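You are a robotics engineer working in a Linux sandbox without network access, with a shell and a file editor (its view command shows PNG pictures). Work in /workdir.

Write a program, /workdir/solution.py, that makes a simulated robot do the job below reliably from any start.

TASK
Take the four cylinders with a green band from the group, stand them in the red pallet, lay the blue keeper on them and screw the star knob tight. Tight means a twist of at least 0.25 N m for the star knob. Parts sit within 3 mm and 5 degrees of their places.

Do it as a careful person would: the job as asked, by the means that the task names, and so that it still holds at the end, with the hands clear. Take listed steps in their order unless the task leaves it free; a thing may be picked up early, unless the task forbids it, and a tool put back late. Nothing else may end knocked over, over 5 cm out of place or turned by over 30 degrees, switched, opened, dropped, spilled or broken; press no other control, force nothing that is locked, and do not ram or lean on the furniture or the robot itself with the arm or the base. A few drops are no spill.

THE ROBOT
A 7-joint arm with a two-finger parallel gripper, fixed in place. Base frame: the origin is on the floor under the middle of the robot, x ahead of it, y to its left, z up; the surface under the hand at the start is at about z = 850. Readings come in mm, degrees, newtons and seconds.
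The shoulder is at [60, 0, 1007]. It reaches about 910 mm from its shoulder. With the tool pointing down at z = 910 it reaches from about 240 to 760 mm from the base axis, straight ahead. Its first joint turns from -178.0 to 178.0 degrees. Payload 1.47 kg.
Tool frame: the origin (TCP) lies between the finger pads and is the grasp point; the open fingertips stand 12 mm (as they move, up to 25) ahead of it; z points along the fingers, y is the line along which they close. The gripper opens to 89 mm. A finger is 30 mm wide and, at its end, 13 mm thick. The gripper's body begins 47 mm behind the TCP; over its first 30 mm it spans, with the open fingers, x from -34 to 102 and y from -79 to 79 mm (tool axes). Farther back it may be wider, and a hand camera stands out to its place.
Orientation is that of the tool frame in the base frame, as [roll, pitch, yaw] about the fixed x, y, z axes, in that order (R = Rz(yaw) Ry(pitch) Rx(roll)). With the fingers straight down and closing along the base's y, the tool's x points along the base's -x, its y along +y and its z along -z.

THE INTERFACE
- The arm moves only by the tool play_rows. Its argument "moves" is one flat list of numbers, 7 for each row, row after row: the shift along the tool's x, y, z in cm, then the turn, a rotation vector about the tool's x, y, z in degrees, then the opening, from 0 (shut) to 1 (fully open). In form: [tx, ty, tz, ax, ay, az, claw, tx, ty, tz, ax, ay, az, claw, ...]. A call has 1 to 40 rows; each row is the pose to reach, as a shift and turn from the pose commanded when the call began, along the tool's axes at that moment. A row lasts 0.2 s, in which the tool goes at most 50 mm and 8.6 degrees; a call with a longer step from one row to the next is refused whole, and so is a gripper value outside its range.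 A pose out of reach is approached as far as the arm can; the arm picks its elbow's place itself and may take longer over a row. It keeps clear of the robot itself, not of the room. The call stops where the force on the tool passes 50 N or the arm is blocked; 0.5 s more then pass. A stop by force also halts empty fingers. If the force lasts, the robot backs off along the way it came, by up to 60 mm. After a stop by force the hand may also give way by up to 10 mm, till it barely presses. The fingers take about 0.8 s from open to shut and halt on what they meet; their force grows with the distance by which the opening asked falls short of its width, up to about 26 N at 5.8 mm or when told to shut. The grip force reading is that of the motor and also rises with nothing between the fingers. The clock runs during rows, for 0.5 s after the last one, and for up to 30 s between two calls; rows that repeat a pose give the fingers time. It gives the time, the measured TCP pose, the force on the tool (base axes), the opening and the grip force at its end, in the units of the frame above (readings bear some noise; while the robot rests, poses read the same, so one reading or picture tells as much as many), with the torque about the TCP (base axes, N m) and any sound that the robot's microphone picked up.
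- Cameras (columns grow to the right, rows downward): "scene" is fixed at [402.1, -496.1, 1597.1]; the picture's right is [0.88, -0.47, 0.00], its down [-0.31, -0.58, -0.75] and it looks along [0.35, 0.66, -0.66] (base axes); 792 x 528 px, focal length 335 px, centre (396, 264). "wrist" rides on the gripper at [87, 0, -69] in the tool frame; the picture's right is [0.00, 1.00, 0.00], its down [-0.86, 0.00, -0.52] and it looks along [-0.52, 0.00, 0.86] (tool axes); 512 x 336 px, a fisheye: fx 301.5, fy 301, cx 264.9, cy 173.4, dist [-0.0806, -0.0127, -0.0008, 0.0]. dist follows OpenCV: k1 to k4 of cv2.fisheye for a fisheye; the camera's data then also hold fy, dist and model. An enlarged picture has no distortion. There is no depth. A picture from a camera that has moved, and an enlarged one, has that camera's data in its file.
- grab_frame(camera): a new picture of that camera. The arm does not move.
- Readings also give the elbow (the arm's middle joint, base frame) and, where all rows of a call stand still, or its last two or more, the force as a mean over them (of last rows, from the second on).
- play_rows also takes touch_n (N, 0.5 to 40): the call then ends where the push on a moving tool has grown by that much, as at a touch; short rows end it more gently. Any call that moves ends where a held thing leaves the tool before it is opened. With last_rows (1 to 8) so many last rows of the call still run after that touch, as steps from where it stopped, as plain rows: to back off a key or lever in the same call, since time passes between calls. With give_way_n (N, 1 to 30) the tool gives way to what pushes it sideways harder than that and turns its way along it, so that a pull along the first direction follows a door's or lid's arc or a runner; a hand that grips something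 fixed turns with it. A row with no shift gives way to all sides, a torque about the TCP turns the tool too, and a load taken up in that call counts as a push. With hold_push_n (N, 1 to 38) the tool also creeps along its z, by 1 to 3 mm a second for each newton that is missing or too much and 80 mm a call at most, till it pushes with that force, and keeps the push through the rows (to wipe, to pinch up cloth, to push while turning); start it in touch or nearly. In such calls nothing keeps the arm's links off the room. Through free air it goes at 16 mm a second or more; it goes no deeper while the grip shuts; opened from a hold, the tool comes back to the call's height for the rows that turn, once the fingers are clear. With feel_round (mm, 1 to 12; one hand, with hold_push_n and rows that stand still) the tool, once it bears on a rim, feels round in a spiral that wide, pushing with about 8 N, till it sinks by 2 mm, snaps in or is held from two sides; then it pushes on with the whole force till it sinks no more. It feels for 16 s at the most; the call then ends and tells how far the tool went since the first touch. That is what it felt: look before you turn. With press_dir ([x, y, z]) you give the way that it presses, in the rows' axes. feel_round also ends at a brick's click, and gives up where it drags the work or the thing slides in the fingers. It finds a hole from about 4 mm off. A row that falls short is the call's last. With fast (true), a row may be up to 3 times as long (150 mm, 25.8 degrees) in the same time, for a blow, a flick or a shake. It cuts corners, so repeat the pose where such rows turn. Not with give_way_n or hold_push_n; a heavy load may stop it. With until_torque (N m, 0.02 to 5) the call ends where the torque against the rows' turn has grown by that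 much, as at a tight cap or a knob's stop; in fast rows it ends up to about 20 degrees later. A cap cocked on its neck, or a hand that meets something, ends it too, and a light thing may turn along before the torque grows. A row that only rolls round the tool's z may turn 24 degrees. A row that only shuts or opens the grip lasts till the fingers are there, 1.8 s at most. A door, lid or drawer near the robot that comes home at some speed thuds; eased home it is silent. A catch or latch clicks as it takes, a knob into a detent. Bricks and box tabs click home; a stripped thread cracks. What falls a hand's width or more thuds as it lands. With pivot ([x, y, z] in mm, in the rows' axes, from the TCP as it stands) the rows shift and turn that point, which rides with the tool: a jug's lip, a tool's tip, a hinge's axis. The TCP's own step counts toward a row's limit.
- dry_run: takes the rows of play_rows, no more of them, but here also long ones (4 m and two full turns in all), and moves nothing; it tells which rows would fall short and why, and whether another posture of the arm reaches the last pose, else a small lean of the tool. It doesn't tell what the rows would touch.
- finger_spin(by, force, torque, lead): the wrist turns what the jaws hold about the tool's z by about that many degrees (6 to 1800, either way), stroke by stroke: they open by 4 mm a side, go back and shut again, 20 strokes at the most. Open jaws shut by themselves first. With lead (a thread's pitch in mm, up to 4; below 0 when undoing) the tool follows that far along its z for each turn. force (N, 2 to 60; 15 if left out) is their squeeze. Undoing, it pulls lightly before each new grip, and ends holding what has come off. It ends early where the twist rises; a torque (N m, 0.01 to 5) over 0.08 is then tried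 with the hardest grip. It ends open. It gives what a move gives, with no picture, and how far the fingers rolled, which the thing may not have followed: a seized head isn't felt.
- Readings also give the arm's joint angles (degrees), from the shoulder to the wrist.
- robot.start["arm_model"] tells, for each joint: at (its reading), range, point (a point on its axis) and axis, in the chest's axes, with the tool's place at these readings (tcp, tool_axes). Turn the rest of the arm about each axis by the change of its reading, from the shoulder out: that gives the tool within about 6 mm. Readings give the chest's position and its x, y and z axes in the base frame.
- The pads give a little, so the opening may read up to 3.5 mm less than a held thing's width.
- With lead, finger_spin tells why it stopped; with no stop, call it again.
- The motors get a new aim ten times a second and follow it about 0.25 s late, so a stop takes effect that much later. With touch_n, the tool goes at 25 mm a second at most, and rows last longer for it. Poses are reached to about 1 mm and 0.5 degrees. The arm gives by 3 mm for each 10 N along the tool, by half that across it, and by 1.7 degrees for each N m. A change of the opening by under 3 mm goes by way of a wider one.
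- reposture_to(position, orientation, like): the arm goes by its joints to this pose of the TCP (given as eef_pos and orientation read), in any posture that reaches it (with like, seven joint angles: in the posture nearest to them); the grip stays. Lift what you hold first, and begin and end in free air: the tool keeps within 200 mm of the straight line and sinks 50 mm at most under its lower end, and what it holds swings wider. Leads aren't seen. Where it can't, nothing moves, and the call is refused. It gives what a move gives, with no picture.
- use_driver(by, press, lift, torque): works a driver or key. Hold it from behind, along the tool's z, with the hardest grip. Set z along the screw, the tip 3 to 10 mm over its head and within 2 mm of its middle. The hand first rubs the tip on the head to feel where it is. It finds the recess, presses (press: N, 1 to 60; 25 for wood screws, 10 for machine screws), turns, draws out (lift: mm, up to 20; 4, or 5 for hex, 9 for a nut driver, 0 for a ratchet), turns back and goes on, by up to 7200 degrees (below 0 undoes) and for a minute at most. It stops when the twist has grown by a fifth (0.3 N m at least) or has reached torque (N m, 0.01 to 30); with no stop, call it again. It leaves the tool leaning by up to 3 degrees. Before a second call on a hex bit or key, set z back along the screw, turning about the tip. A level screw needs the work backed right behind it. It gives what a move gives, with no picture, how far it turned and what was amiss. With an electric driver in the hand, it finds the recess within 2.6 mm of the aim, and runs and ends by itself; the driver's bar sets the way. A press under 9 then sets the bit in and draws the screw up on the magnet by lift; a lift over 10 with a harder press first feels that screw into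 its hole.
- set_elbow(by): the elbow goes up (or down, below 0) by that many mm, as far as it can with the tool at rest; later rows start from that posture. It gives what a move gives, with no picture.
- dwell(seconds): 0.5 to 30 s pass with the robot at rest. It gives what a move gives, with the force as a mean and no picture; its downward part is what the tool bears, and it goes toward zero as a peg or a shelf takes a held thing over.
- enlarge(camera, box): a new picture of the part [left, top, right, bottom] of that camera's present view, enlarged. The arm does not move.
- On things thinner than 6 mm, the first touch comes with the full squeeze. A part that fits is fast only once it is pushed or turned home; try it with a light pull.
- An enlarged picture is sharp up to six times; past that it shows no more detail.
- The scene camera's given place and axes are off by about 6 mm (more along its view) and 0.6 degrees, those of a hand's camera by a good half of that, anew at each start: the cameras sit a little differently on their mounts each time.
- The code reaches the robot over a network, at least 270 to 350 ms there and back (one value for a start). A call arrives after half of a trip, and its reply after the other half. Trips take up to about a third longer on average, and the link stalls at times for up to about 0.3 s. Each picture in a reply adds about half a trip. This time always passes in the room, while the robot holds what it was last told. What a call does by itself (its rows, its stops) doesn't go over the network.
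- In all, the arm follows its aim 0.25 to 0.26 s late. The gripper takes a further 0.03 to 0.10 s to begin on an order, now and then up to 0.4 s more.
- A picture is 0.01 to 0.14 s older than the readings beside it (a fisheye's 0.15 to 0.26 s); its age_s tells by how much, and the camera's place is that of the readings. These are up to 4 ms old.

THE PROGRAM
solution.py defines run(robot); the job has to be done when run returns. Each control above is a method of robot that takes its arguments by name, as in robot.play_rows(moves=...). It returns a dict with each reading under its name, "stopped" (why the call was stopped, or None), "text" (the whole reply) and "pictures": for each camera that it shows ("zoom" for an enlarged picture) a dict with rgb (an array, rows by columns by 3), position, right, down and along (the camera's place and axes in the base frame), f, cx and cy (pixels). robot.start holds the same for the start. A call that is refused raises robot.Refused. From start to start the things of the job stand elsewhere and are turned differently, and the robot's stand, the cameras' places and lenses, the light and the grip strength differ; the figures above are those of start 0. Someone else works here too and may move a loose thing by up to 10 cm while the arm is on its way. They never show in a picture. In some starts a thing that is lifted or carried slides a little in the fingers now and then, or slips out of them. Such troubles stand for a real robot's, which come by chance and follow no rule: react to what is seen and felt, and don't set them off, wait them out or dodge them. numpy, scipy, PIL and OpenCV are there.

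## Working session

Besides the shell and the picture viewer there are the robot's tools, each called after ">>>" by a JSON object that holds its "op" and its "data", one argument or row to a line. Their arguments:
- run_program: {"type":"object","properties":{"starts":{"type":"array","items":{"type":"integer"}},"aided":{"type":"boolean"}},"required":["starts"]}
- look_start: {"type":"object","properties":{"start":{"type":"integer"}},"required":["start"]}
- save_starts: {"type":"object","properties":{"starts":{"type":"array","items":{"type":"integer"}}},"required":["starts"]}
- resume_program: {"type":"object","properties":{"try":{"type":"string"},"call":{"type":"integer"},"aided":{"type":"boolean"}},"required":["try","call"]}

Start 0 reads:
time_s: 0.0
eef_pos: [80.6, 382.5, 1198.6]
orientation: [180.0, 0.0, -180.0]
contact_force: [-0.6, 0.4, 1.0]
ft_torque: [0.02, -0.01, 0.0]
opening: 88.8
gripper_force: 0.0
joint angles: [86.5, -12.8, 0.3, 91.9, 0.1, 100.9, -93.2]
elbow: [61.9, -14.3, 1302.8]
chest position: [-0.0, 0.5, 1006.2]
chest axes: [[1.0, 0.0004, 0.0], [-0.0004, 1.0, 0.0], [0.0, 0.0, 1.0]]
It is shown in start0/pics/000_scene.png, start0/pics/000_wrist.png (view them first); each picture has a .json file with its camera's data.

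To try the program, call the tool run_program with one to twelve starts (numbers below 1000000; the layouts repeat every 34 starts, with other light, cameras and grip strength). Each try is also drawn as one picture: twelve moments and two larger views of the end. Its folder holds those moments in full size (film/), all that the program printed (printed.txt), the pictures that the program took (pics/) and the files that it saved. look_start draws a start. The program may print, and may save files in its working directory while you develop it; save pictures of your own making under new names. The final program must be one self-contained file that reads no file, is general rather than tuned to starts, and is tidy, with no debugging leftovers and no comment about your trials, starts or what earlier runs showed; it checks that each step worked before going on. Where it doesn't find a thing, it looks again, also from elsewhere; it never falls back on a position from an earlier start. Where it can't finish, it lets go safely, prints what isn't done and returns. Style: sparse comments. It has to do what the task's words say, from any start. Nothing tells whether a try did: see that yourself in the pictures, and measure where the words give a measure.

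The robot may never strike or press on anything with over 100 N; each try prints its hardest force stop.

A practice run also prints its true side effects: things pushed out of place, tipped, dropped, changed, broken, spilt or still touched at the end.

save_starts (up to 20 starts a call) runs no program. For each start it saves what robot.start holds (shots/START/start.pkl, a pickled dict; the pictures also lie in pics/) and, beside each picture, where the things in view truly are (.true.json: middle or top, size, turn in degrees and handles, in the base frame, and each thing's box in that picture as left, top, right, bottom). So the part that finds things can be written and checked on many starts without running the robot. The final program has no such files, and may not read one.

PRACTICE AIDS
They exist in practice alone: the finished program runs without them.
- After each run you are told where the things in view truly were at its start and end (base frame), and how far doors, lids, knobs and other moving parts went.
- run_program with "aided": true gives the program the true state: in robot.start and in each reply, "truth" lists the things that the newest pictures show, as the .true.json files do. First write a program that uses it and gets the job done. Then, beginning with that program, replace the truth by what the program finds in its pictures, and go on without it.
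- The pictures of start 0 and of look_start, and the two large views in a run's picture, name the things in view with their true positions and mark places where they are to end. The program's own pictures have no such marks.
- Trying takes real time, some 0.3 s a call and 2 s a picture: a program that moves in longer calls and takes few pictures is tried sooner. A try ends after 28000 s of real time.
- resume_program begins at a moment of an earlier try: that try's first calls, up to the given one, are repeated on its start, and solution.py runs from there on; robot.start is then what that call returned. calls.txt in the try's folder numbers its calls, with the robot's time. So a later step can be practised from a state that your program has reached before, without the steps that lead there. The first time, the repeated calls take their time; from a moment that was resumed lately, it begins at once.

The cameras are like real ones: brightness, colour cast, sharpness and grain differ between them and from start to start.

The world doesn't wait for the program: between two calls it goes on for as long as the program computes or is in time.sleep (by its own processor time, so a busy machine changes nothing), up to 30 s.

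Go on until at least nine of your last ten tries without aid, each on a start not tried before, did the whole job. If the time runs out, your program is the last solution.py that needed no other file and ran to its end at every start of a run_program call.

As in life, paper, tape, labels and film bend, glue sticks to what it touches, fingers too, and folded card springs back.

```bash
cd /workdir; ls -laR . | head -50; cat start0/pics/*.json; nproc; python3 -V
```

```text
.:
total 16
drwxr-xr-x  4 agent agent 4096 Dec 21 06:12 .
drwxr-xr-x 22 root  root  4096 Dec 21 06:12 ..
drwxr-xr-x  2 agent agent 4096 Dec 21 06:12 pics
drwxr-xr-x  3 agent agent 4096 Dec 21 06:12 start0

./pics:
total 8
drwxr-xr-x 2 agent agent 4096 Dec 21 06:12 .
drwxr-xr-x 4 agent agent 4096 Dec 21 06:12 ..

./start0:
total 12
drwxr-xr-x 3 agent agent 4096 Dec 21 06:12 .
drwxr-xr-x 4 agent agent 4096 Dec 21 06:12 ..
drwxr-xr-x 2 agent agent 4096 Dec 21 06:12 pics

./start0/pics:
total 764
drwxr-xr-x 2 agent agent   4096 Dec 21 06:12 .
drwxr-xr-x 3 agent agent   4096 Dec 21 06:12 ..
-rw-r--r-- 1 agent agent    197 Jan  1  1970 000_scene.json
-rw-r--r-- 1 agent agent 526279 Jan  1  1970 000_scene.png
-rw-r--r-- 1 agent agent    265 Jan  1  1970 000_wrist.json
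-rw-r--r-- 1 agent agent 235754 Jan  1  1970 000_wrist.png
{"position": [402.1, -496.1, 1597.1], "right": [0.8846, -0.4664, 0.0], "down": [-0.3078, -0.5838, -0.7513], "along": [0.3504, 0.6646, -0.6599], "f": 335.4, "cx": 396.0, "cy": 264.0, "age_s": 0.022}{"position": [-5.4, 381.5, 1268.4], "right": [-0.0, 1.0, 0.0012], "down": [0.8551, -0.0006, 0.5185], "along": [0.5185, 0.0011, -0.8551], "f": 301.5, "cx": 264.9, "cy": 173.4, "fy": 301.0, "dist": [-0.0806, -0.0127, -0.0008, 0.0], "model": "fisheye", "age_s": 0.231}2
Python 3.13.15
```

View /workdir/start0/pics/000_scene.png

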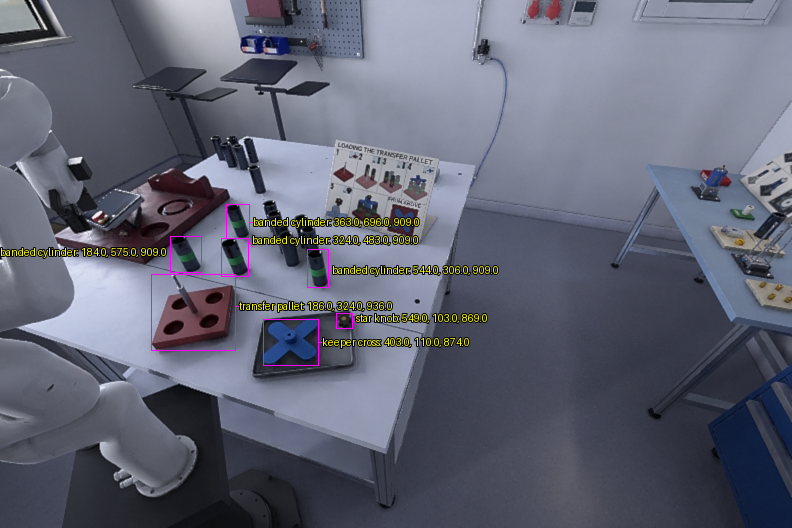

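View /workdir/start0/pics/000_wrist.png

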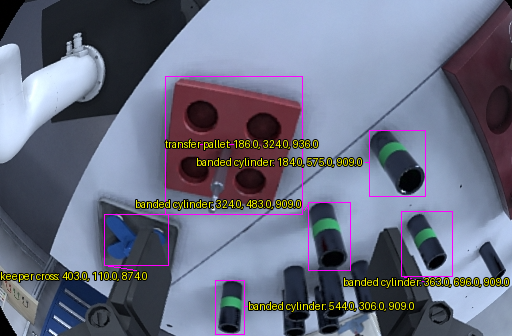

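>>> {"op": "save_starts", "data": {
  "starts": [0,1,2,3,4,5,6,7,8,9,10,11,12,13,14,15,16,17,18,19]
}}

```text
shots/0: start.pkl, pics/000_scene.true.json, pics/000_wrist.true.json
shots/1: start.pkl, pics/000_scene.true.json, pics/000_wrist.true.json
shots/2: start.pkl, pics/000_scene.true.json, pics/000_wrist.true.json
shots/3: start.pkl, pics/000_scene.true.json, pics/000_wrist.true.json
shots/4: start.pkl, pics/000_scene.true.json, pics/000_wrist.true.json
shots/5: start.pkl, pics/000_scene.true.json, pics/000_wrist.true.json
shots/6: start.pkl, pics/000_scene.true.json, pics/000_wrist.true.json
shots/7: start.pkl, pics/000_scene.true.json, pics/000_wrist.true.json
shots/8: start.pkl, pics/000_scene.true.json, pics/000_wrist.true.json
shots/9: start.pkl, pics/000_scene.true.json, pics/000_wrist.true.json
shots/10: start.pkl, pics/000_scene.true.json, pics/000_wrist.true.json
shots/11: start.pkl, pics/000_scene.true.json, pics/000_wrist.true.json
shots/12: start.pkl, pics/000_scene.true.json, pics/000_wrist.true.json
shots/13: start.pkl, pics/000_scene.true.json, pics/000_wrist.true.json
shots/14: start.pkl, pics/000_scene.true.json, pics/000_wrist.true.json
shots/15: start.pkl, pics/000_scene.true.json, pics/000_wrist.true.json
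shots/16: start.pkl, pics/000_scene.true.json, pics/000_wrist.true.json
shots/17: start.pkl, pics/000_scene.true.json, pics/000_wrist.true.json
shots/18: start.pkl, pics/000_scene.true.json, pics/000_wrist.true.json
shots/19: start.pkl, pics/000_scene.true.json, pics/000_wrist.true.json
```

```bash
cd /workdir; ls -R shots | head -30; cat shots/0/pics/*.true.json
```

```text
shots:
0
1
10
11
12
13
14
15
16
17
18
19
2
3
4
5
6
7
8
9

shots/0:
pics
start.pkl

shots/0/pics:
000_scene.json
000_scene.png
000_scene.true.json
{"time_s": 0.0, "things": [{"name": "transfer pallet", "centre": [186.0, 324.0, 936.0], "size": [180.0, 180.0, 172.0], "yaw": 77.0, "tilt": 0, "foot_top_z": [850.0, 1022.0], "box": [151, 274, 235, 350]}, {"name": "banded cylinder", "centre": [324.0, 483.0, 909.0], "size": [47.0, 47.0, 118.0], "yaw": 151.0, "tilt": 0, "foot_top_z": [850.0, 968.0], "box": [221, 238, 248, 276]}, {"name": "banded cylinder", "centre": [544.0, 306.0, 909.0], "size": [47.0, 47.0, 118.0], "yaw": 142.0, "tilt": 0, "foot_top_z": [850.0, 968.0], "box": [307, 249, 328, 287]}, {"name": "banded cylinder", "centre": [363.0, 696.0, 909.0], "size": [47.0, 47.0, 118.0], "yaw": 90.0, "tilt": 0, "foot_top_z": [850.0, 968.0], "box": [226, 204, 249, 238]}, {"name": "banded cylinder", "centre": [184.0, 575.0, 909.0], "size": [47.0, 47.0, 118.0], "yaw": -93.0, "tilt": 0, "foot_top_z": [850.0, 968.0], "box": [170, 236, 201, 272]}, {"name": "keeper cross", "centre": [403.0, 110.0, 874.0], "size": [132.0, 132.0, 40.0], "yaw": -20.0, "tilt": 0, "foot_top_z": [854.0, 894.0], "box": [263, 319, 318, 365]}, {"name": "star knob", "centre": [549.0, 103.0, 869.0], "size": [44.0, 39.0, 30.0], "yaw": -30.0, "tilt": 0, "foot_top_z": [854.0, 884.0], "box": [336, 313, 352, 328]}]}{"time_s": 0.0, "things": [{"name":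 "transfer pallet", "centre": [186.0, 324.0, 936.0], "size": [180.0, 180.0, 172.0], "yaw": 77.0, "tilt": 0, "foot_top_z": [850.0, 1022.0], "box": [165, 76, 302, 214]}, {"name": "banded cylinder", "centre": [324.0, 483.0, 909.0], "size": [47.0, 47.0, 118.0], "yaw": 151.0, "tilt": 0, "foot_top_z": [850.0, 968.0], "box": [308, 202, 350, 270]}, {"name": "banded cylinder", "centre": [544.0, 306.0, 909.0], "size": [47.0, 47.0, 118.0], "yaw": 142.0, "tilt": 0, "foot_top_z": [850.0, 968.0], "box": [215, 280, 244, 334]}, {"name": "banded cylinder", "centre": [363.0, 696.0, 909.0], "size": [47.0, 47.0, 118.0], "yaw": 90.0, "tilt": 0, "foot_top_z": [850.0, 968.0], "box": [401, 211, 452, 276]}, {"name": "banded cylinder", "centre": [184.0, 575.0, 909.0], "size": [47.0, 47.0, 118.0], "yaw": -93.0, "tilt": 0, "foot_top_z": [850.0, 968.0], "box": [369, 130, 425, 196]}, {"name": "keeper cross", "centre": [403.0, 110.0, 874.0], "size": [132.0, 132.0, 40.0], "yaw": -20.0, "tilt": 0, "foot_top_z": [854.0, 894.0], "box": [104, 214, 168, 265]}, {"name": "star knob", "centre": [549.0, 103.0, 869.0], "size": [44.0, 39.0, 30.0], "yaw": -30.0, "tilt": 0, "foot_top_z": [854.0, 884.0]}]}
```

>>> {"op": "save_starts", "data": {
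  "starts": [20,21,22,23,24,25,26,27,28,29,30,31,32,33]
}}

```text
shots/20: start.pkl, pics/000_scene.true.json, pics/000_wrist.true.json
shots/21: start.pkl, pics/000_scene.true.json, pics/000_wrist.true.json
shots/22: start.pkl, pics/000_scene.true.json, pics/000_wrist.true.json
shots/23: start.pkl, pics/000_scene.true.json, pics/000_wrist.true.json
shots/24: start.pkl, pics/000_scene.true.json, pics/000_wrist.true.json
shots/25: start.pkl, pics/000_scene.true.json, pics/000_wrist.true.json
shots/26: start.pkl, pics/000_scene.true.json, pics/000_wrist.true.json
shots/27: start.pkl, pics/000_scene.true.json, pics/000_wrist.true.json
shots/28: start.pkl, pics/000_scene.true.json, pics/000_wrist.true.json
shots/29: start.pkl, pics/000_scene.true.json, pics/000_wrist.true.json
shots/30: start.pkl, pics/000_scene.true.json, pics/000_wrist.true.json
shots/31: start.pkl, pics/000_scene.true.json, pics/000_wrist.true.json
shots/32: start.pkl, pics/000_scene.true.json, pics/000_wrist.true.json
shots/33: start.pkl, pics/000_scene.true.json, pics/000_wrist.true.json
```

```bash
cd /workdir; cat > ov.py <<'E'
import pickle, json, numpy as np
for s in range(34):
    d=pickle.load(open(f'shots/{s}/start.pkl','rb'))
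    if s==0:
        for k,v in d.items():
            if k!='pictures': print(k,v)
        print({k:{a:(b if a!='rgb' else b.shape) for a,b in v.items()} for k,v in d['pictures'].items()})
    T={}
    for c in ('scene','wrist'):
        for t in json.load(open(f'shots/{s}/pics/000_{c}.true.json'))['things']:
            T[(t['name'],tuple(t['centre']))]=t
    print(s,d['eef_pos'],d['orientation'],d['pictures']['scene']['position'], round(d['pictures']['scene']['f']))
    for k,t in T.items(): print('   ',t['name'],t['centre'],t['size'],t['yaw'],t['foot_top_z'], round(np.hypot(*t['centre'][:2])))
E
python3 ov.py
```

```text
stopped None
text time_s: 0.0
eef_pos: [80.6, 382.5, 1198.6]
orientation: [180.0, 0.0, -180.0]
contact_force: [-0.6, 0.4, 1.0]
ft_torque: [0.02, -0.01, 0.0]
opening: 88.8
gripper_force: 0.0
joint angles: [86.5, -12.8, 0.3, 91.9, 0.1, 100.9, -93.2]
elbow: [61.9, -14.3, 1302.8]
chest position: [-0.0, 0.5, 1006.2]
chest axes: [[1.0, 0.0004, 0.0], [-0.0004, 1.0, 0.0], [0.0, 0.0, 1.0]]
time_s 0.0
eef_pos [80.6, 382.5, 1198.6]
orientation [180.0, 0.0, -180.0]
contact_force [-0.6, 0.4, 1.0]
ft_torque [0.02, -0.01, 0.0]
opening 88.8
gripper_force 0.0
joint angles [86.5, -12.8, 0.3, 91.9, 0.1, 100.9, -93.2]
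elbow [61.9, -14.3, 1302.8]
chest position [-0.0, 0.5, 1006.2]
chest axes [[1.0, 0.0004, 0.0], [-0.0004, 1.0, 0.0], [0.0, 0.0, 1.0]]
{'scene': {'position': array([ 402.1, -496.1, 1597.1]), 'right': array([ 0.8846, -0.4664,  0.    ]), 'down': array([-0.3078, -0.5838, -0.7513]), 'along': array([ 0.3504,  0.6646, -0.6599]), 'f': 335.4, 'cx': 396.0, 'cy': 264.0, 'age_s': 0.022, 'rgb': (528, 792, 3)}, 'wrist': {'position': array([  -5.4,  381.5, 1268.4]), 'right': array([-0.    ,  1.    ,  0.0012]), 'down': array([ 8.551e-01, -6.000e-04,  5.185e-01]), 'along': array([ 0.5185,  0.0011, -0.8551]), 'f': 301.5, 'cx': 264.9, 'cy': 173.4, 'fy': 301.0, 'dist': array([-0.0806, -0.0127, -0.0008,  0.    ]), 'model': 'fisheye', 'age_s': 0.231, 'rgb': (336, 512, 3)}}
0 [80.6, 382.5, 1198.6] [180.0, 0.0, -180.0] [ 402.1 -496.1 1597.1] 335
    transfer pallet [186.0, 324.0, 936.0] [180.0, 180.0, 172.0] 77.0 [850.0, 1022.0] 374
    banded cylinder [324.0, 483.0, 909.0] [47.0, 47.0, 118.0] 151.0 [850.0, 968.0] 582
    banded cylinder [544.0, 306.0, 909.0] [47.0, 47.0, 118.0] 142.0 [850.0, 968.0] 624
    banded cylinder [363.0, 696.0, 909.0] [47.0, 47.0, 118.0] 90.0 [850.0, 968.0] 785
    banded cylinder [184.0, 575.0, 909.0] [47.0, 47.0, 118.0] -93.0 [850.0, 968.0] 604
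    keeper cross [403.0, 110.0, 874.0] [132.0, 132.0, 40.0] -20.0 [854.0, 894.0] 418
    star knob [549.0, 103.0, 869.0] [44.0, 39.0, 30.0] -30.0 [854.0, 884.0] 559
1 [137.8, 423.8, 1173.3] [180.0, 0.1, 180.0] [ 398.3  647.5 1596. ] 354
    transfer pallet [193.0, 303.0, 936.0] [180.0, 180.0, 172.0] 124.0 [850.0, 1022.0] 359
    banded cylinder [199.0, 616.0, 909.0] [47.0, 47.0, 118.0] 163.0 [850.0, 968.0] 647
    banded cylinder [308.0, 452.0, 909.0] [47.0, 47.0, 118.0] 119.0 [850.0, 968.0] 547
    banded cylinder [549.0, 353.0, 909.0] [47.0, 47.0, 118.0] -140.0 [850.0, 968.0] 653
    banded cylinder [387.0, 568.0, 909.0] [47.0, 47.0, 118.0] 128.0 [850.0, 968.0] 687
    keeper cross [468.0, 29.0, 873.0] [132.0, 132.0, 40.0] 78.0 [850.0, 896.0] 469
    star knob [587.0, 293.0, 865.0] [44.0, 39.0, 30.0] -169.0 [850.0, 880.0] 656
    black cylinder [490.0, 443.0, 909.0] [47.0, 47.0, 118.0] 66.0 [850.0, 968.0] 661
    black cylinder [488.0, 517.0, 909.0] [47.0, 47.0, 118.0] 29.0 [850.0, 968.0] 711
2 [396.8, 268.5, 1158.9] [179.9, 0.0, 179.9] [  50.8  647.5 1434.8] 265
    transfer pallet [133.0, 344.0, 936.0] [180.0, 180.0, 172.0] 76.0 [850.0, 1022.0] 369
    banded cylinder [337.0, 660.0, 909.0] [47.0, 47.0, 118.0] 108.0 [850.0, 968.0] 741
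    banded cylinder [401.0, 495.0, 909.0] [47.0, 47.0, 118.0] -24.0 [850.0, 968.0] 637
    banded cylinder [332.0, 283.0, 909.0] [47.0, 47.0, 118.0] 34.0 [850.0, 968.0] 436
    banded cylinder [408.0, 361.0, 909.0] [47.0, 47.0, 118.0] 69.0 [850.0, 968.0] 545
    keeper cross [551.0, -24.0, 872.0] [132.0, 132.0, 40.0] -145.0 [849.0, 895.0] 552
    star knob [354.0, 168.0, 865.0] [44.0, 39.0, 30.0] 48.0 [850.0, 880.0] 392
    black cylinder [525.0, 408.0, 909.0] [47.0, 47.0, 118.0] 66.0 [850.0, 968.0] 665
    black cylinder [599.0, 407.0, 909.0] [47.0, 47.0, 118.0] 103.0 [850.0, 968.0] 724
    black cylinder [523.0, 481.0, 909.0] [47.0, 47.0, 118.0] 29.0 [850.0, 968.0] 711
    keeper tray [550.0, 120.0, 857.0] [250.0, 180.0, 14.0] -62.0 [850.0, 864.0] 563
    black cylinder [596.0, 482.0, 909.0] [47.0, 47.0, 118.0] 140.0 [850.0, 968.0] 767
    black cylinder [520.0, 554.0, 909.0] [47.0, 47.0, 118.0] -8.0 [850.0, 968.0] 760
3 [289.3, 135.2, 1179.5] [-180.0, 0.0, 180.0] [ 220.3  498.8 1595.3] 287
    transfer pallet [150.0, 611.0, 936.0] [180.0, 180.0, 172.0] -114.0 [850.0, 1022.0] 629
    banded cylinder [342.0, 392.0, 909.0] [47.0, 47.0, 118.0] -100.0 [850.0, 968.0] 520
    banded cylinder [283.0, 714.0, 909.0] [47.0, 47.0, 118.0] 158.0 [850.0, 968.0] 768
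    banded cylinder [260.0, 471.0, 909.0] [47.0, 47.0, 118.0] 52.0 [850.0, 968.0] 538
    banded cylinder [572.0, 367.0, 909.0] [47.0, 47.0, 118.0] 156.0 [850.0, 968.0] 680
    keeper cross [332.0, 228.0, 872.0] [132.0, 132.0, 40.0] 45.0 [849.0, 895.0] 403
    star knob [618.0, 167.0, 865.0] [44.0, 39.0, 30.0] 111.0 [850.0, 880.0] 640
    keeper tray [472.0, 222.0, 857.0] [250.0, 180.0, 14.0] -47.0 [850.0, 864.0] 522
4 [373.5, -24.3, 1118.5] [180.0, 0.0, 180.0] [  53.4  499.2 1596.3] 391
    transfer pallet [264.0, 272.0, 936.0] [180.0, 180.0, 172.0] 138.0 [850.0, 1022.0] 379
    banded cylinder [443.0, 509.0, 909.0] [47.0, 47.0, 118.0] -70.0 [850.0, 968.0] 675
    banded cylinder [500.0, 293.0, 909.0] [47.0, 47.0, 118.0] 99.0 [850.0, 968.0] 580
    banded cylinder [399.0, 366.0, 909.0] [47.0, 47.0, 118.0] -48.0 [850.0, 968.0] 541
    banded cylinder [278.0, 523.0, 909.0] [47.0, 47.0, 118.0] -47.0 [850.0, 968.0] 592
    keeper cross [492.0, 41.0, 874.0] [132.0, 132.0, 40.0] -57.0 [854.0, 894.0] 494
    star knob [634.0, 220.0, 865.0] [44.0, 39.0, 30.0] -112.0 [850.0, 880.0] 671
    keeper tray [510.0, 11.0, 857.0] [250.0, 180.0, 14.0] -57.0 [850.0, 864.0] 510
5 [389.9, -32.6, 1116.6] [-179.9, 0.2, 180.0] [  52.6  646.7 1436.9] 298
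    transfer pallet [260.0, 256.0, 936.0] [180.0, 180.0, 172.0] 151.0 [850.0, 1022.0] 365
    banded cylinder [330.0, 563.0, 909.0] [47.0, 47.0, 118.0] -174.0 [850.0, 968.0] 653
    banded cylinder [481.0, 322.0, 909.0] [47.0, 47.0, 118.0] -24.0 [850.0, 968.0] 579
    banded cylinder [433.0, 578.0, 909.0] [47.0, 47.0, 118.0] 148.0 [850.0, 968.0] 722
    banded cylinder [325.0, 453.0, 909.0] [47.0, 47.0, 118.0] 18.0 [850.0, 968.0] 558
    keeper cross [497.0, 0.0, 873.0] [132.0, 132.0, 40.0] 55.0 [850.0, 895.0] 497
    star knob [718.0, 163.0, 865.0] [44.0, 39.0, 30.0] -125.0 [850.0, 880.0] 736
    keeper tray [552.0, 67.0, 857.0] [250.0, 180.0, 14.0] -39.0 [850.0, 864.0] 556
6 [348.2, 278.7, 1198.1] [-180.0, 0.0, -179.9] [ 399.2  647.8 1595.6] 386
    transfer pallet [192.0, 398.0, 936.0] [180.0, 180.0, 172.0] 105.0 [850.0, 1022.0] 442
    banded cylinder [-7.0, 744.0, 909.0] [47.0, 47.0, 118.0] 146.0 [850.0, 968.0] 744
    banded cylinder [112.0, 634.0, 909.0] [47.0, 47.0, 118.0] 133.0 [850.0, 968.0] 644
    banded cylinder [372.0, 352.0, 909.0] [47.0, 47.0, 118.0] -116.0 [850.0, 968.0] 512
    banded cylinder [166.0, 554.0, 909.0] [47.0, 47.0, 118.0] 161.0 [850.0, 968.0] 578
    keeper cross [448.0, 613.0, 872.0] [132.0, 132.0, 40.0] -133.0 [849.0, 895.0] 759
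    star knob [557.0, 399.0, 865.0] [44.0, 39.0, 30.0] 97.0 [850.0, 880.0] 685
    keeper tray [502.0, 503.0, 857.0] [250.0, 180.0, 14.0] 3.0 [850.0, 864.0] 711
7 [166.8, 441.5, 1153.5] [180.0, 0.0, 179.9] [ 222.   648.4 1435.8] 351
    transfer pallet [207.0, 319.0, 936.0] [180.0, 180.0, 172.0] 112.0 [850.0, 1022.0] 380
    banded cylinder [379.0, 664.0, 909.0] [47.0, 47.0, 118.0] -28.0 [850.0, 968.0] 765
    banded cylinder [345.0, 527.0, 909.0] [47.0, 47.0, 118.0] -24.0 [850.0, 968.0] 630
    banded cylinder [434.0, 438.0, 909.0] [47.0, 47.0, 118.0] 26.0 [850.0, 968.0] 617
    banded cylinder [258.0, 645.0, 909.0] [47.0, 47.0, 118.0] -167.0 [850.0, 968.0] 695
    keeper cross [590.0, 336.0, 872.0] [132.0, 132.0, 40.0] 76.0 [849.0, 895.0] 679
    star knob [466.0, 136.0, 865.0] [44.0, 39.0, 30.0] 71.0 [850.0, 880.0] 485
    black cylinder [490.0, 514.0, 909.0] [47.0, 47.0, 118.0] 66.0 [850.0, 968.0] 710
    black cylinder [488.0, 587.0, 909.0] [47.0, 47.0, 118.0] 29.0 [850.0, 968.0] 763
8 [331.5, 323.5, 1136.2] [180.0, -0.1, 179.9] [ 220.6 -644.3 1439.6] 312
    transfer pallet [299.0, 201.0, 936.0] [180.0, 180.0, 172.0] 67.0 [850.0, 1022.0] 360
    banded cylinder [269.0, 483.0, 909.0] [47.0, 47.0, 118.0] 21.0 [850.0, 968.0] 553
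    banded cylinder [342.0, 424.0, 909.0] [47.0, 47.0, 118.0] -49.0 [850.0, 968.0] 545
    banded cylinder [449.0, 336.0, 909.0] [47.0, 47.0, 118.0] -77.0 [850.0, 968.0] 561
    banded cylinder [454.0, 536.0, 909.0] [47.0, 47.0, 118.0] 7.0 [850.0, 968.0] 702
    keeper cross [501.0, 60.0, 874.0] [132.0, 132.0, 40.0] -33.0 [854.0, 894.0] 505
    star knob [643.0, 92.0, 865.0] [44.0, 39.0, 30.0] 68.0 [850.0, 880.0] 650
    black cylinder [560.0, 372.0, 909.0] [47.0, 47.0, 118.0] 66.0 [850.0, 968.0] 672
    black cylinder [559.0, 446.0, 909.0] [47.0, 47.0, 118.0] 29.0 [850.0, 968.0] 715
    black cylinder [555.0, 519.0, 909.0] [47.0, 47.0, 118.0] -8.0 [850.0, 968.0] 760
    black cylinder [634.0, 372.0, 909.0] [47.0, 47.0, 118.0] 103.0 [850.0, 968.0] 735
    black cylinder [631.0, 447.0, 909.0] [47.0, 47.0, 118.0] 140.0 [850.0, 968.0] 773
    black cylinder [554.0, 595.0, 909.0] [47.0, 47.0, 118.0] -45.0 [850.0, 968.0] 813
    keeper tray [530.0, 41.0, 857.0] [250.0, 180.0, 14.0] -33.0 [850.0, 864.0] 532
9 [237.8, 377.1, 1113.3] [179.9, 0.1, 180.0] [ 398.3  499.3 1435.5] 316
    transfer pallet [271.0, 243.0, 936.0] [180.0, 180.0, 172.0] -45.0 [850.0, 1022.0] 364
    banded cylinder [236.0, 599.0, 909.0] [47.0, 47.0, 118.0] -110.0 [850.0, 968.0] 644
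    banded cylinder [282.0, 443.0, 909.0] [47.0, 47.0, 118.0] -104.0 [850.0, 968.0] 525
    banded cylinder [613.0, 256.0, 909.0] [47.0, 47.0, 118.0] 147.0 [850.0, 968.0] 664
    banded cylinder [332.0, 533.0, 909.0] [47.0, 47.0, 118.0] -128.0 [850.0, 968.0] 628
    keeper cross [499.0, 79.0, 874.0] [132.0, 132.0, 40.0] -57.0 [854.0, 894.0] 505
    star knob [392.0, 405.0, 865.0] [44.0, 39.0, 30.0] -130.0 [850.0, 880.0] 564
    black cylinder [525.0, 407.0, 909.0] [47.0, 47.0, 118.0] 66.0 [850.0, 968.0] 664
    black cylinder [523.0, 481.0, 909.0] [47.0, 47.0, 118.0] 29.0 [850.0, 968.0] 711
    black cylinder [520.0, 554.0, 909.0] [47.0, 47.0, 118.0] -8.0 [850.0, 968.0] 760
    black cylinder [599.0, 407.0, 909.0] [47.0, 47.0, 118.0] 103.0 [850.0, 968.0] 724
    black cylinder [596.0, 482.0, 909.0] [47.0, 47.0, 118.0] 140.0 [850.0, 968.0] 767
    black cylinder [519.0, 630.0, 909.0] [47.0, 47.0, 118.0] -45.0 [850.0, 968.0] 816
10 [197.1, 391.4, 1136.0] [-180.0, 0.1, 180.0] [ 398.9  499.1 1435.3] 298
    transfer pallet [211.0, 271.0, 936.0] [180.0, 180.0, 172.0] 24.0 [850.0, 1022.0] 343
    banded cylinder [417.0, 525.0, 909.0] [47.0, 47.0, 118.0] -156.0 [850.0, 968.0] 670
    banded cylinder [461.0, 323.0, 909.0] [47.0, 47.0, 118.0] 25.0 [850.0, 968.0] 563
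    banded cylinder [324.0, 570.0, 909.0] [47.0, 47.0, 118.0] -120.0 [850.0, 968.0] 656
    banded cylinder [399.0, 394.0, 909.0] [47.0, 47.0, 118.0] -111.0 [850.0, 968.0] 561
    keeper cross [569.0, -18.0, 872.0] [132.0, 132.0, 40.0] -141.0 [849.0, 895.0] 569
    star knob [648.0, 145.0, 869.0] [44.0, 39.0, 30.0] 0.0 [854.0, 884.0] 664
    black cylinder [525.0, 408.0, 909.0] [47.0, 47.0, 118.0] 66.0 [850.0, 968.0] 665
    black cylinder [523.0, 481.0, 909.0] [47.0, 47.0, 118.0] 29.0 [850.0, 968.0] 711
    black cylinder [520.0, 554.0, 909.0] [47.0, 47.0, 118.0] -8.0 [850.0, 968.0] 760
11 [354.1, 69.8, 1125.3] [180.0, -0.1, 180.0] [ 398.9  498.7 1595.4] 321
    transfer pallet [286.0, 281.0, 936.0] [180.0, 180.0, 172.0] -57.0 [850.0, 1022.0] 401
    banded cylinder [294.0, 567.0, 909.0] [47.0, 47.0, 118.0] 48.0 [850.0, 968.0] 639
    banded cylinder [254.0, 480.0, 909.0] [47.0, 47.0, 118.0] -144.0 [850.0, 968.0] 543
    banded cylinder [396.0, 411.0, 909.0] [47.0, 47.0, 118.0] -94.0 [850.0, 968.0] 571
    banded cylinder [450.0, 344.0, 909.0] [47.0, 47.0, 118.0] 150.0 [850.0, 968.0] 566
    keeper cross [381.0, 46.0, 872.0] [132.0, 132.0, 40.0] -79.0 [849.0, 895.0] 384
    star knob [617.0, 317.0, 865.0] [44.0, 39.0, 30.0] -45.0 [850.0, 880.0] 694
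    keeper tray [504.0, 105.0, 857.0] [250.0, 180.0, 14.0] -42.0 [850.0, 864.0] 515
    black cylinder [525.0, 408.0, 909.0] [47.0, 47.0, 118.0] 66.0 [850.0, 968.0] 665
12 [216.1, 395.7, 1117.3] [180.0, 0.0, 180.0] [ 399.7  647.2 1435.8] 319
    transfer pallet [200.0, 393.0, 936.0] [180.0, 180.0, 172.0] 150.0 [850.0, 1022.0] 441
    banded cylinder [313.0, 656.0, 909.0] [47.0, 47.0, 118.0] -150.0 [850.0, 968.0] 727
    banded cylinder [633.0, 370.0, 909.0] [47.0, 47.0, 118.0] 140.0 [850.0, 968.0] 733
    banded cylinder [444.0, 365.0, 909.0] [47.0, 47.0, 118.0] 22.0 [850.0, 968.0] 575
    banded cylinder [248.0, 598.0, 909.0] [47.0, 47.0, 118.0] -130.0 [850.0, 968.0] 647
    keeper cross [364.0, 208.0, 872.0] [132.0, 132.0, 40.0] 41.0 [849.0, 895.0] 419
    star knob [567.0, 155.0, 869.0] [44.0, 39.0, 30.0] 44.0 [854.0, 884.0] 588
    black cylinder [525.0, 478.0, 909.0] [47.0, 47.0, 118.0] 66.0 [850.0, 968.0] 710
    black cylinder [523.0, 552.0, 909.0] [47.0, 47.0, 118.0] 29.0 [850.0, 968.0] 760
    black cylinder [520.0, 625.0, 909.0] [47.0, 47.0, 118.0] -8.0 [850.0, 968.0] 813
    black cylinder [599.0, 478.0, 909.0] [47.0, 47.0, 118.0] 103.0 [850.0, 968.0] 766
13 [390.3, 267.5, 1142.9] [-180.0, 0.0, 179.9] [ 399.3 -495.3 1437.6] 302
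    transfer pallet [373.0, 291.0, 936.0] [180.0, 180.0, 172.0] -168.0 [850.0, 1022.0] 473
    banded cylinder [636.0, 489.0, 909.0] [47.0, 47.0, 118.0] 95.0 [850.0, 968.0] 802
    banded cylinder [625.0, 89.0, 909.0] [47.0, 47.0, 118.0] 76.0 [850.0, 968.0] 631
    banded cylinder [545.0, 268.0, 909.0] [47.0, 47.0, 118.0] 61.0 [850.0, 968.0] 607
    banded cylinder [636.0, 262.0, 909.0] [47.0, 47.0, 118.0] 91.0 [850.0, 968.0] 688
    keeper cross [349.0, -25.0, 874.0] [132.0, 132.0, 40.0] -121.0 [854.0, 894.0] 350
    star knob [574.0, -8.0, 865.0] [44.0, 39.0, 30.0] 153.0 [850.0, 880.0] 574
    black cylinder [660.0, 167.0, 909.0] [47.0, 47.0, 118.0] 21.0 [850.0, 968.0] 681
    keeper tray [386.0, 18.0, 857.0] [250.0, 180.0, 14.0] -78.0 [850.0, 864.0] 386
    black cylinder [710.0, 220.0, 909.0] [47.0, 47.0, 118.0] -16.0 [850.0, 968.0] 743
    black cylinder [712.0, 114.0, 909.0] [47.0, 47.0, 118.0] 58.0 [850.0, 968.0] 721
    black cylinder [759.0, 274.0, 909.0] [47.0, 47.0, 118.0] -53.0 [850.0, 968.0] 807
14 [382.1, -105.4, 1120.0] [-179.9, -0.1, 180.0] [ 399.3  644.8 1438.3] 364
    transfer pallet [427.0, 135.0, 936.0] [180.0, 180.0, 172.0] -15.0 [850.0, 1022.0] 448
    banded cylinder [657.0, -26.0, 909.0] [47.0, 47.0, 118.0] 44.0 [850.0, 968.0] 658
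    banded cylinder [628.0, 80.0, 909.0] [47.0, 47.0, 118.0] 75.0 [850.0, 968.0] 633
    banded cylinder [710.0, 149.0, 909.0] [47.0, 47.0, 118.0] 127.0 [850.0, 968.0] 725
    banded cylinder [623.0, 175.0, 909.0] [47.0, 47.0, 118.0] -164.0 [850.0, 968.0] 647
    keeper cross [628.0, -155.0, 873.0] [132.0, 132.0, 40.0] -70.0 [849.0, 896.0] 647
    star knob [434.0, -417.0, 865.0] [44.0, 39.0, 30.0] 48.0 [850.0, 880.0] 602
    keeper tray [548.0, -230.0, 857.0] [250.0, 180.0, 14.0] -90.0 [850.0, 864.0] 594
< truncated lines 187-199 >
....0] [47.0, 47.0, 118.0] 63.0 [850.0, 968.0] 684
    banded cylinder [439.0, 272.0, 909.0] [47.0, 47.0, 118.0] 174.0 [850.0, 968.0] 516
    banded cylinder [532.0, 18.0, 909.0] [47.0, 47.0, 118.0] -154.0 [850.0, 968.0] 532
    banded cylinder [763.0, 295.0, 909.0] [47.0, 47.0, 118.0] 107.0 [850.0, 968.0] 818
    keeper cross [360.0, -329.0, 872.0] [132.0, 132.0, 40.0] 100.0 [849.0, 895.0] 488
    star knob [581.0, -168.0, 865.0] [44.0, 39.0, 30.0] 171.0 [850.0, 880.0] 605
17 [195.8, 374.9, 1108.8] [180.0, 0.1, -179.9] [ 398.7  647.6 1435.8] 336
    transfer pallet [253.0, 321.0, 936.0] [180.0, 180.0, 172.0] 141.0 [850.0, 1022.0] 409
    banded cylinder [164.0, 516.0, 909.0] [47.0, 47.0, 118.0] 72.0 [850.0, 968.0] 541
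    banded cylinder [542.0, 321.0, 909.0] [47.0, 47.0, 118.0] 69.0 [850.0, 968.0] 630
    banded cylinder [368.0, 446.0, 909.0] [47.0, 47.0, 118.0] -71.0 [850.0, 968.0] 578
    banded cylinder [358.0, 642.0, 909.0] [47.0, 47.0, 118.0] 104.0 [850.0, 968.0] 735
    keeper cross [409.0, 145.0, 874.0] [132.0, 132.0, 40.0] -5.0 [854.0, 894.0] 434
    star knob [529.0, -45.0, 865.0] [44.0, 39.0, 30.0] -15.0 [850.0, 880.0] 531
    black cylinder [490.0, 443.0, 909.0] [47.0, 47.0, 118.0] 66.0 [850.0, 968.0] 661
    black cylinder [488.0, 517.0, 909.0] [47.0, 47.0, 118.0] 29.0 [850.0, 968.0] 711
    black cylinder [484.0, 590.0, 909.0] [47.0, 47.0, 118.0] -8.0 [850.0, 968.0] 763
    keeper tray [456.0, 177.0, 857.0] [250.0, 180.0, 14.0] -43.0 [850.0, 864.0] 489
    black cylinder [564.0, 443.0, 909.0] [47.0, 47.0, 118.0] 103.0 [850.0, 968.0] 717
    black cylinder [560.0, 517.0, 909.0] [47.0, 47.0, 118.0] 140.0 [850.0, 968.0] 762
18 [177.5, 474.4, 1139.7] [180.0, -0.1, 180.0] [ 398.6  499.  1435.4] 380
    transfer pallet [268.0, 325.0, 936.0] [180.0, 180.0, 172.0] -62.0 [850.0, 1022.0] 421
    banded cylinder [312.0, 615.0, 909.0] [47.0, 47.0, 118.0] 61.0 [850.0, 968.0] 690
    banded cylinder [449.0, 420.0, 909.0] [47.0, 47.0, 118.0] 136.0 [850.0, 968.0] 615
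    banded cylinder [533.0, 356.0, 909.0] [47.0, 47.0, 118.0] -105.0 [850.0, 968.0] 641
    banded cylinder [420.0, 546.0, 909.0] [47.0, 47.0, 118.0] 33.0 [850.0, 968.0] 689
    keeper cross [477.0, 157.0, 873.0] [132.0, 132.0, 40.0] 65.0 [850.0, 895.0] 502
    star knob [592.0, 294.0, 865.0] [44.0, 39.0, 30.0] -56.0 [850.0, 880.0] 661
19 [124.0, 445.8, 1189.1] [-180.0, 0.1, -179.9] [ 397.4  647.9 1436.1] 316
    transfer pallet [196.0, 323.0, 936.0] [180.0, 180.0, 172.0] -65.0 [850.0, 1022.0] 378
    banded cylinder [367.0, 620.0, 909.0] [47.0, 47.0, 118.0] -102.0 [850.0, 968.0] 720
    banded cylinder [419.0, 307.0, 909.0] [47.0, 47.0, 118.0] -56.0 [850.0, 968.0] 519
    banded cylinder [298.0, 472.0, 909.0] [47.0, 47.0, 118.0] -64.0 [850.0, 968.0] 558
    banded cylinder [399.0, 459.0, 909.0] [47.0, 47.0, 118.0] 118.0 [850.0, 968.0] 608
    keeper cross [499.0, 113.0, 873.0] [132.0, 132.0, 40.0] -114.0 [850.0, 896.0] 512
    star knob [568.0, -21.0, 869.0] [44.0, 39.0, 30.0] -101.0 [854.0, 884.0] 568
20 [354.1, 232.8, 1172.9] [-179.9, -0.1, -180.0] [ 221.7  498.5 1435.6] 265
    transfer pallet [238.0, 358.0, 936.0] [180.0, 180.0, 172.0] 43.0 [850.0, 1022.0] 430
    banded cylinder [404.0, 440.0, 909.0] [47.0, 47.0, 118.0] 145.0 [850.0, 968.0] 597
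    banded cylinder [159.0, 528.0, 909.0] [47.0, 47.0, 118.0] 95.0 [850.0, 968.0] 551
    banded cylinder [359.0, 585.0, 909.0] [47.0, 47.0, 118.0] -14.0 [850.0, 968.0] 686
    banded cylinder [217.0, 711.0, 909.0] [47.0, 47.0, 118.0] -159.0 [850.0, 968.0] 743
    keeper cross [380.0, 174.0, 873.0] [132.0, 132.0, 40.0] -58.0 [850.0, 895.0] 418
    star knob [535.0, 273.0, 869.0] [44.0, 39.0, 30.0] 41.0 [854.0, 884.0] 601
    keeper tray [483.0, 219.0, 857.0] [250.0, 180.0, 14.0] -51.0 [850.0, 864.0] 530
    black cylinder [490.0, 514.0, 909.0] [47.0, 47.0, 118.0] 66.0 [850.0, 968.0] 710
    black cylinder [563.0, 513.0, 909.0] [47.0, 47.0, 118.0] 103.0 [850.0, 968.0] 762
21 [338.1, -328.9, 1139.4] [180.0, 0.0, -179.9] [  54.1  498.  1597.2] 364
    transfer pallet [408.0, 66.0, 936.0] [180.0, 180.0, 172.0] 56.0 [850.0, 1022.0] 413
    banded cylinder [643.0, 247.0, 909.0] [47.0, 47.0, 118.0] -161.0 [850.0, 968.0] 689
    banded cylinder [596.0, 69.0, 909.0] [47.0, 47.0, 118.0] -149.0 [850.0, 968.0] 600
    banded cylinder [620.0, -13.0, 909.0] [47.0, 47.0, 118.0] 158.0 [850.0, 968.0] 620
    banded cylinder [670.0, 148.0, 909.0] [47.0, 47.0, 118.0] -22.0 [850.0, 968.0] 686
    keeper cross [634.0, -240.0, 871.0] [132.0, 132.0, 40.0] 81.0 [850.0, 892.0] 678
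    star knob [501.0, -340.0, 869.0] [44.0, 39.0, 30.0] 14.0 [854.0, 884.0] 605
    keeper tray [476.0, -230.0, 857.0] [250.0, 180.0, 14.0] -90.0 [850.0, 864.0] 529
22 [-40.0, 396.9, 1203.0] [180.0, 0.1, 179.9] [ 218.7  648.1 1595.6] 316
    transfer pallet [231.0, 301.0, 936.0] [180.0, 180.0, 172.0] -94.0 [850.0, 1022.0] 379
    banded cylinder [455.0, 480.0, 909.0] [47.0, 47.0, 118.0] -48.0 [850.0, 968.0] 661
    banded cylinder [390.0, 612.0, 909.0] [47.0, 47.0, 118.0] -19.0 [850.0, 968.0] 726
    banded cylinder [483.0, 312.0, 909.0] [47.0, 47.0, 118.0] -65.0 [850.0, 968.0] 575
    banded cylinder [355.0, 464.0, 909.0] [47.0, 47.0, 118.0] -77.0 [850.0, 968.0] 584
    keeper cross [543.0, 95.0, 874.0] [132.0, 132.0, 40.0] -44.0 [854.0, 894.0] 551
    star knob [377.0, 201.0, 865.0] [44.0, 39.0, 30.0] -130.0 [850.0, 880.0] 427
23 [289.5, 138.0, 1178.1] [180.0, -0.1, 180.0] [ 222.   497.9 1435.9] 300
    transfer pallet [211.0, 360.0, 936.0] [180.0, 180.0, 172.0] 42.0 [850.0, 1022.0] 417
    banded cylinder [370.0, 676.0, 909.0] [47.0, 47.0, 118.0] -29.0 [850.0, 968.0] 771
    banded cylinder [241.0, 569.0, 909.0] [47.0, 47.0, 118.0] -34.0 [850.0, 968.0] 618
    banded cylinder [300.0, 519.0, 909.0] [47.0, 47.0, 118.0] -109.0 [850.0, 968.0] 599
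    banded cylinder [380.0, 581.0, 909.0] [47.0, 47.0, 118.0] 133.0 [850.0, 968.0] 694
    keeper cross [474.0, 312.0, 873.0] [132.0, 132.0, 40.0] -137.0 [850.0, 895.0] 567
    star knob [634.0, 145.0, 865.0] [44.0, 39.0, 30.0] -48.0 [850.0, 880.0] 650
    keeper tray [452.0, 231.0, 857.0] [250.0, 180.0, 14.0] -45.0 [850.0, 864.0] 508
24 [390.1, 120.7, 1133.2] [-180.0, 0.0, -180.0] [ 220.1  497.  1435.9] 288
    transfer pallet [261.0, 262.0, 936.0] [180.0, 180.0, 172.0] -135.0 [850.0, 1022.0] 370
    banded cylinder [357.0, 547.0, 909.0] [47.0, 47.0, 118.0] 137.0 [850.0, 968.0] 653
    banded cylinder [412.0, 500.0, 909.0] [47.0, 47.0, 118.0] 42.0 [850.0, 968.0] 648
    banded cylinder [591.0, 276.0, 909.0] [47.0, 47.0, 118.0] 43.0 [850.0, 968.0] 652
    banded cylinder [120.0, 393.0, 909.0] [47.0, 47.0, 118.0] -140.0 [850.0, 968.0] 411
    keeper cross [487.0, 9.0, 873.0] [132.0, 132.0, 40.0] 143.0 [850.0, 895.0] 487
    star knob [646.0, 101.0, 869.0] [44.0, 39.0, 30.0] 91.0 [854.0, 884.0] 654
    keeper tray [543.0, 101.0, 857.0] [250.0, 180.0, 14.0] -35.0 [850.0, 864.0] 552
    black cylinder [525.0, 407.0, 909.0] [47.0, 47.0, 118.0] 66.0 [850.0, 968.0] 664
    black cylinder [599.0, 407.0, 909.0] [47.0, 47.0, 118.0] 103.0 [850.0, 968.0] 724
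    black cylinder [523.0, 481.0, 909.0] [47.0, 47.0, 118.0] 29.0 [850.0, 968.0] 711
25 [294.9, 122.1, 1169.2] [-179.9, 0.0, 180.0] [ 222.4  648.5 1595.8] 362
    transfer pallet [222.0, 354.0, 936.0] [180.0, 180.0, 172.0] -7.0 [850.0, 1022.0] 418
    banded cylinder [249.0, 695.0, 909.0] [47.0, 47.0, 118.0] -64.0 [850.0, 968.0] 738
    banded cylinder [428.0, 429.0, 909.0] [47.0, 47.0, 118.0] -18.0 [850.0, 968.0] 606
    banded cylinder [322.0, 548.0, 909.0] [47.0, 47.0, 118.0] 148.0 [850.0, 968.0] 636
    banded cylinder [358.0, 624.0, 909.0] [47.0, 47.0, 118.0] 175.0 [850.0, 968.0] 719
    keeper cross [472.0, 183.0, 874.0] [132.0, 132.0, 40.0] -111.0 [854.0, 894.0] 506
    star knob [635.0, 289.0, 865.0] [44.0, 39.0, 30.0] -161.0 [850.0, 880.0] 698
    keeper tray [537.0, 183.0, 857.0] [250.0, 180.0, 14.0] -49.0 [850.0, 864.0] 567
26 [128.5, 442.9, 1100.6] [180.0, 0.0, 180.0] [ 399.9  648.5 1595.3] 361
    transfer pallet [182.0, 401.0, 936.0] [180.0, 180.0, 172.0] -48.0 [850.0, 1022.0] 440
    banded cylinder [431.0, 473.0, 909.0] [47.0, 47.0, 118.0] 137.0 [850.0, 968.0] 640
    banded cylinder [390.0, 642.0, 909.0] [47.0, 47.0, 118.0] -39.0 [850.0, 968.0] 751
    banded cylinder [352.0, 444.0, 909.0] [47.0, 47.0, 118.0] -7.0 [850.0, 968.0] 567
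    banded cylinder [296.0, 505.0, 909.0] [47.0, 47.0, 118.0] 17.0 [850.0, 968.0] 585
    keeper cross [389.0, 202.0, 873.0] [132.0, 132.0, 40.0] -131.0 [850.0, 895.0] 438
    star knob [578.0, 138.0, 865.0] [44.0, 39.0, 30.0] -6.0 [850.0, 880.0] 594
    black cylinder [490.0, 514.0, 909.0] [47.0, 47.0, 118.0] 66.0 [850.0, 968.0] 710
    black cylinder [488.0, 587.0, 909.0] [47.0, 47.0, 118.0] 29.0 [850.0, 968.0] 763
27 [339.9, 162.6, 1153.9] [180.0, 0.0, -179.9] [ 221.4  648.5 1595.5] 351
    transfer pallet [186.0, 357.0, 936.0] [180.0, 180.0, 172.0] -115.0 [850.0, 1022.0] 403
    banded cylinder [282.0, 639.0, 909.0] [47.0, 47.0, 118.0] 98.0 [850.0, 968.0] 698
    banded cylinder [380.0, 315.0, 909.0] [47.0, 47.0, 118.0] 144.0 [850.0, 968.0] 494
    banded cylinder [442.0, 377.0, 909.0] [47.0, 47.0, 118.0] 80.0 [850.0, 968.0] 581
    banded cylinder [525.0, 313.0, 909.0] [47.0, 47.0, 118.0] -45.0 [850.0, 968.0] 611
    keeper cross [643.0, 134.0, 872.0] [132.0, 132.0, 40.0] -45.0 [849.0, 895.0] 657
    star knob [367.0, 70.0, 865.0] [44.0, 39.0, 30.0] -18.0 [850.0, 880.0] 374
    keeper tray [494.0, 147.0, 857.0] [250.0, 180.0, 14.0] -46.0 [850.0, 864.0] 515
    black cylinder [490.0, 443.0, 909.0] [47.0, 47.0, 118.0] 66.0 [850.0, 968.0] 661
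    black cylinder [564.0, 443.0, 909.0] [47.0, 47.0, 118.0] 103.0 [850.0, 968.0] 717
28 [48.8, 415.3, 1155.2] [179.9, 0.0, -180.0] [ 399.8  499.  1595.2] 380
    transfer pallet [254.0, 428.0, 936.0] [180.0, 180.0, 172.0] -30.0 [850.0, 1022.0] 498
    banded cylinder [349.0, 720.0, 909.0] [47.0, 47.0, 118.0] 125.0 [850.0, 968.0] 800
    banded cylinder [468.0, 467.0, 909.0] [47.0, 47.0, 118.0] -31.0 [850.0, 968.0] 661
    banded cylinder [370.0, 542.0, 909.0] [47.0, 47.0, 118.0] 123.0 [850.0, 968.0] 656
    banded cylinder [297.0, 623.0, 909.0] [47.0, 47.0, 118.0] 17.0 [850.0, 968.0] 690
    keeper cross [537.0, 313.0, 874.0] [132.0, 132.0, 40.0] -55.0 [854.0, 894.0] 622
    star knob [652.0, 246.0, 869.0] [44.0, 39.0, 30.0] 61.0 [854.0, 884.0] 697
29 [163.9, 324.5, 1144.7] [-180.0, 0.0, -180.0] [ 223.   647.6 1436.6] 265
    transfer pallet [164.0, 313.0, 936.0] [180.0, 180.0, 172.0] 9.0 [850.0, 1022.0] 353
    banded cylinder [339.0, 727.0, 909.0] [47.0, 47.0, 118.0] -67.0 [850.0, 968.0] 802
    banded cylinder [208.0, 603.0, 909.0] [47.0, 47.0, 118.0] -107.0 [850.0, 968.0] 638
    banded cylinder [431.0, 373.0, 909.0] [47.0, 47.0, 118.0] 89.0 [850.0, 968.0] 570
    banded cylinder [338.0, 516.0, 909.0] [47.0, 47.0, 118.0] 172.0 [850.0, 968.0] 617
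    keeper cross [375.0, 110.0, 873.0] [132.0, 132.0, 40.0] 177.0 [851.0, 895.0] 391
    star knob [582.0, 245.0, 865.0] [44.0, 39.0, 30.0] -148.0 [850.0, 880.0] 631
    black cylinder [490.0, 443.0, 909.0] [47.0, 47.0, 118.0] 66.0 [850.0, 968.0] 661
    black cylinder [488.0, 517.0, 909.0] [47.0, 47.0, 118.0] 29.0 [850.0, 968.0] 711
30 [391.3, 20.3, 1123.6] [-180.0, 0.1, -180.0] [ 400.7  647.1 1596.1] 319
    transfer pallet [208.0, 327.0, 936.0] [180.0, 180.0, 172.0] 42.0 [850.0, 1022.0] 388
    banded cylinder [398.0, 616.0, 909.0] [47.0, 47.0, 118.0] 25.0 [850.0, 968.0] 733
    banded cylinder [595.0, 257.0, 909.0] [47.0, 47.0, 118.0] 25.0 [850.0, 968.0] 648
    banded cylinder [304.0, 582.0, 909.0] [47.0, 47.0, 118.0] -168.0 [850.0, 968.0] 657
    banded cylinder [395.0, 438.0, 909.0] [47.0, 47.0, 118.0] 145.0 [850.0, 968.0] 590
    keeper cross [362.0, 84.0, 872.0] [132.0, 132.0, 40.0] 93.0 [849.0, 895.0] 372
    star knob [492.0, 178.0, 869.0] [44.0, 39.0, 30.0] -142.0 [854.0, 884.0] 523
    keeper tray [519.0, 110.0, 857.0] [250.0, 180.0, 14.0] -46.0 [850.0, 864.0] 531
31 [265.3, 423.4, 1175.5] [179.9, -0.1, -180.0] [ 399.   647.5 1435.8] 328
    transfer pallet [194.0, 323.0, 936.0] [180.0, 180.0, 172.0] -172.0 [850.0, 1022.0] 377
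    banded cylinder [245.0, 595.0, 909.0] [47.0, 47.0, 118.0] 122.0 [850.0, 968.0] 643
    banded cylinder [257.0, 501.0, 909.0] [47.0, 47.0, 118.0] 148.0 [850.0, 968.0] 563
    banded cylinder [370.0, 631.0, 909.0] [47.0, 47.0, 118.0] 66.0 [850.0, 968.0] 731
    banded cylinder [504.0, 331.0, 909.0] [47.0, 47.0, 118.0] -126.0 [850.0, 968.0] 603
    keeper cross [496.0, 126.0, 873.0] [132.0, 132.0, 40.0] -71.0 [850.0, 896.0] 512
    star knob [691.0, 96.0, 865.0] [44.0, 39.0, 30.0] 157.0 [850.0, 880.0] 698
    black cylinder [490.0, 443.0, 909.0] [47.0, 47.0, 118.0] 66.0 [850.0, 968.0] 661
    black cylinder [488.0, 517.0, 909.0] [47.0, 47.0, 118.0] 29.0 [850.0, 968.0] 711
    black cylinder [484.0, 590.0, 909.0] [47.0, 47.0, 118.0] -8.0 [850.0, 968.0] 763
    black cylinder [564.0, 443.0, 909.0] [47.0, 47.0, 118.0] 103.0 [850.0, 968.0] 717
    black cylinder [560.0, 517.0, 909.0] [47.0, 47.0, 118.0] 140.0 [850.0, 968.0] 762
    black cylinder [484.0, 666.0, 909.0] [47.0, 47.0, 118.0] -45.0 [850.0, 968.0] 823
32 [297.1, 119.6, 1190.2] [-179.9, -0.1, -179.8] [ 399.3  647.1 1595.9] 367
    transfer pallet [304.0, 312.0, 936.0] [180.0, 180.0, 172.0] -35.0 [850.0, 1022.0] 436
    banded cylinder [333.0, 625.0, 909.0] [47.0, 47.0, 118.0] 128.0 [850.0, 968.0] 708
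    banded cylinder [531.0, 292.0, 909.0] [47.0, 47.0, 118.0] -39.0 [850.0, 968.0] 606
    banded cylinder [458.0, 501.0, 909.0] [47.0, 47.0, 118.0] 166.0 [850.0, 968.0] 679
    banded cylinder [384.0, 570.0, 909.0] [47.0, 47.0, 118.0] -106.0 [850.0, 968.0] 687
    keeper cross [421.0, 80.0, 873.0] [132.0, 132.0, 40.0] 39.0 [850.0, 895.0] 429
    star knob [639.0, 233.0, 865.0] [44.0, 39.0, 30.0] -74.0 [850.0, 880.0] 680
    keeper tray [544.0, 41.0, 857.0] [250.0, 180.0, 14.0] -52.0 [850.0, 864.0] 546
33 [373.7, 154.4, 1112.7] [179.9, 0.0, -180.0] [  54.3  499.9 1437.1] 265
    transfer pallet [178.0, 339.0, 936.0] [180.0, 180.0, 172.0] 91.0 [850.0, 1022.0] 383
    banded cylinder [251.0, 676.0, 909.0] [47.0, 47.0, 118.0] -120.0 [850.0, 968.0] 721
    banded cylinder [532.0, 357.0, 909.0] [47.0, 47.0, 118.0] -71.0 [850.0, 968.0] 641
    banded cylinder [387.0, 416.0, 909.0] [47.0, 47.0, 118.0] 148.0 [850.0, 968.0] 568
    banded cylinder [357.0, 485.0, 909.0] [47.0, 47.0, 118.0] -132.0 [850.0, 968.0] 602
    keeper cross [449.0, 35.0, 873.0] [132.0, 132.0, 40.0] 150.0 [850.0, 895.0] 450
    star knob [538.0, 144.0, 869.0] [44.0, 39.0, 30.0] 79.0 [854.0, 884.0] 557
    keeper tray [482.0, 141.0, 857.0] [250.0, 180.0, 14.0] -29.0 [850.0, 864.0] 502
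    black cylinder [490.0, 443.0, 909.0] [47.0, 47.0, 118.0] 66.0 [850.0, 968.0] 661
    black cylinder [564.0, 443.0, 909.0] [47.0, 47.0, 118.0] 103.0 [850.0, 968.0] 717
    black cylinder [488.0, 516.0, 909.0] [47.0, 47.0, 118.0] 29.0 [850.0, 968.0] 710
```

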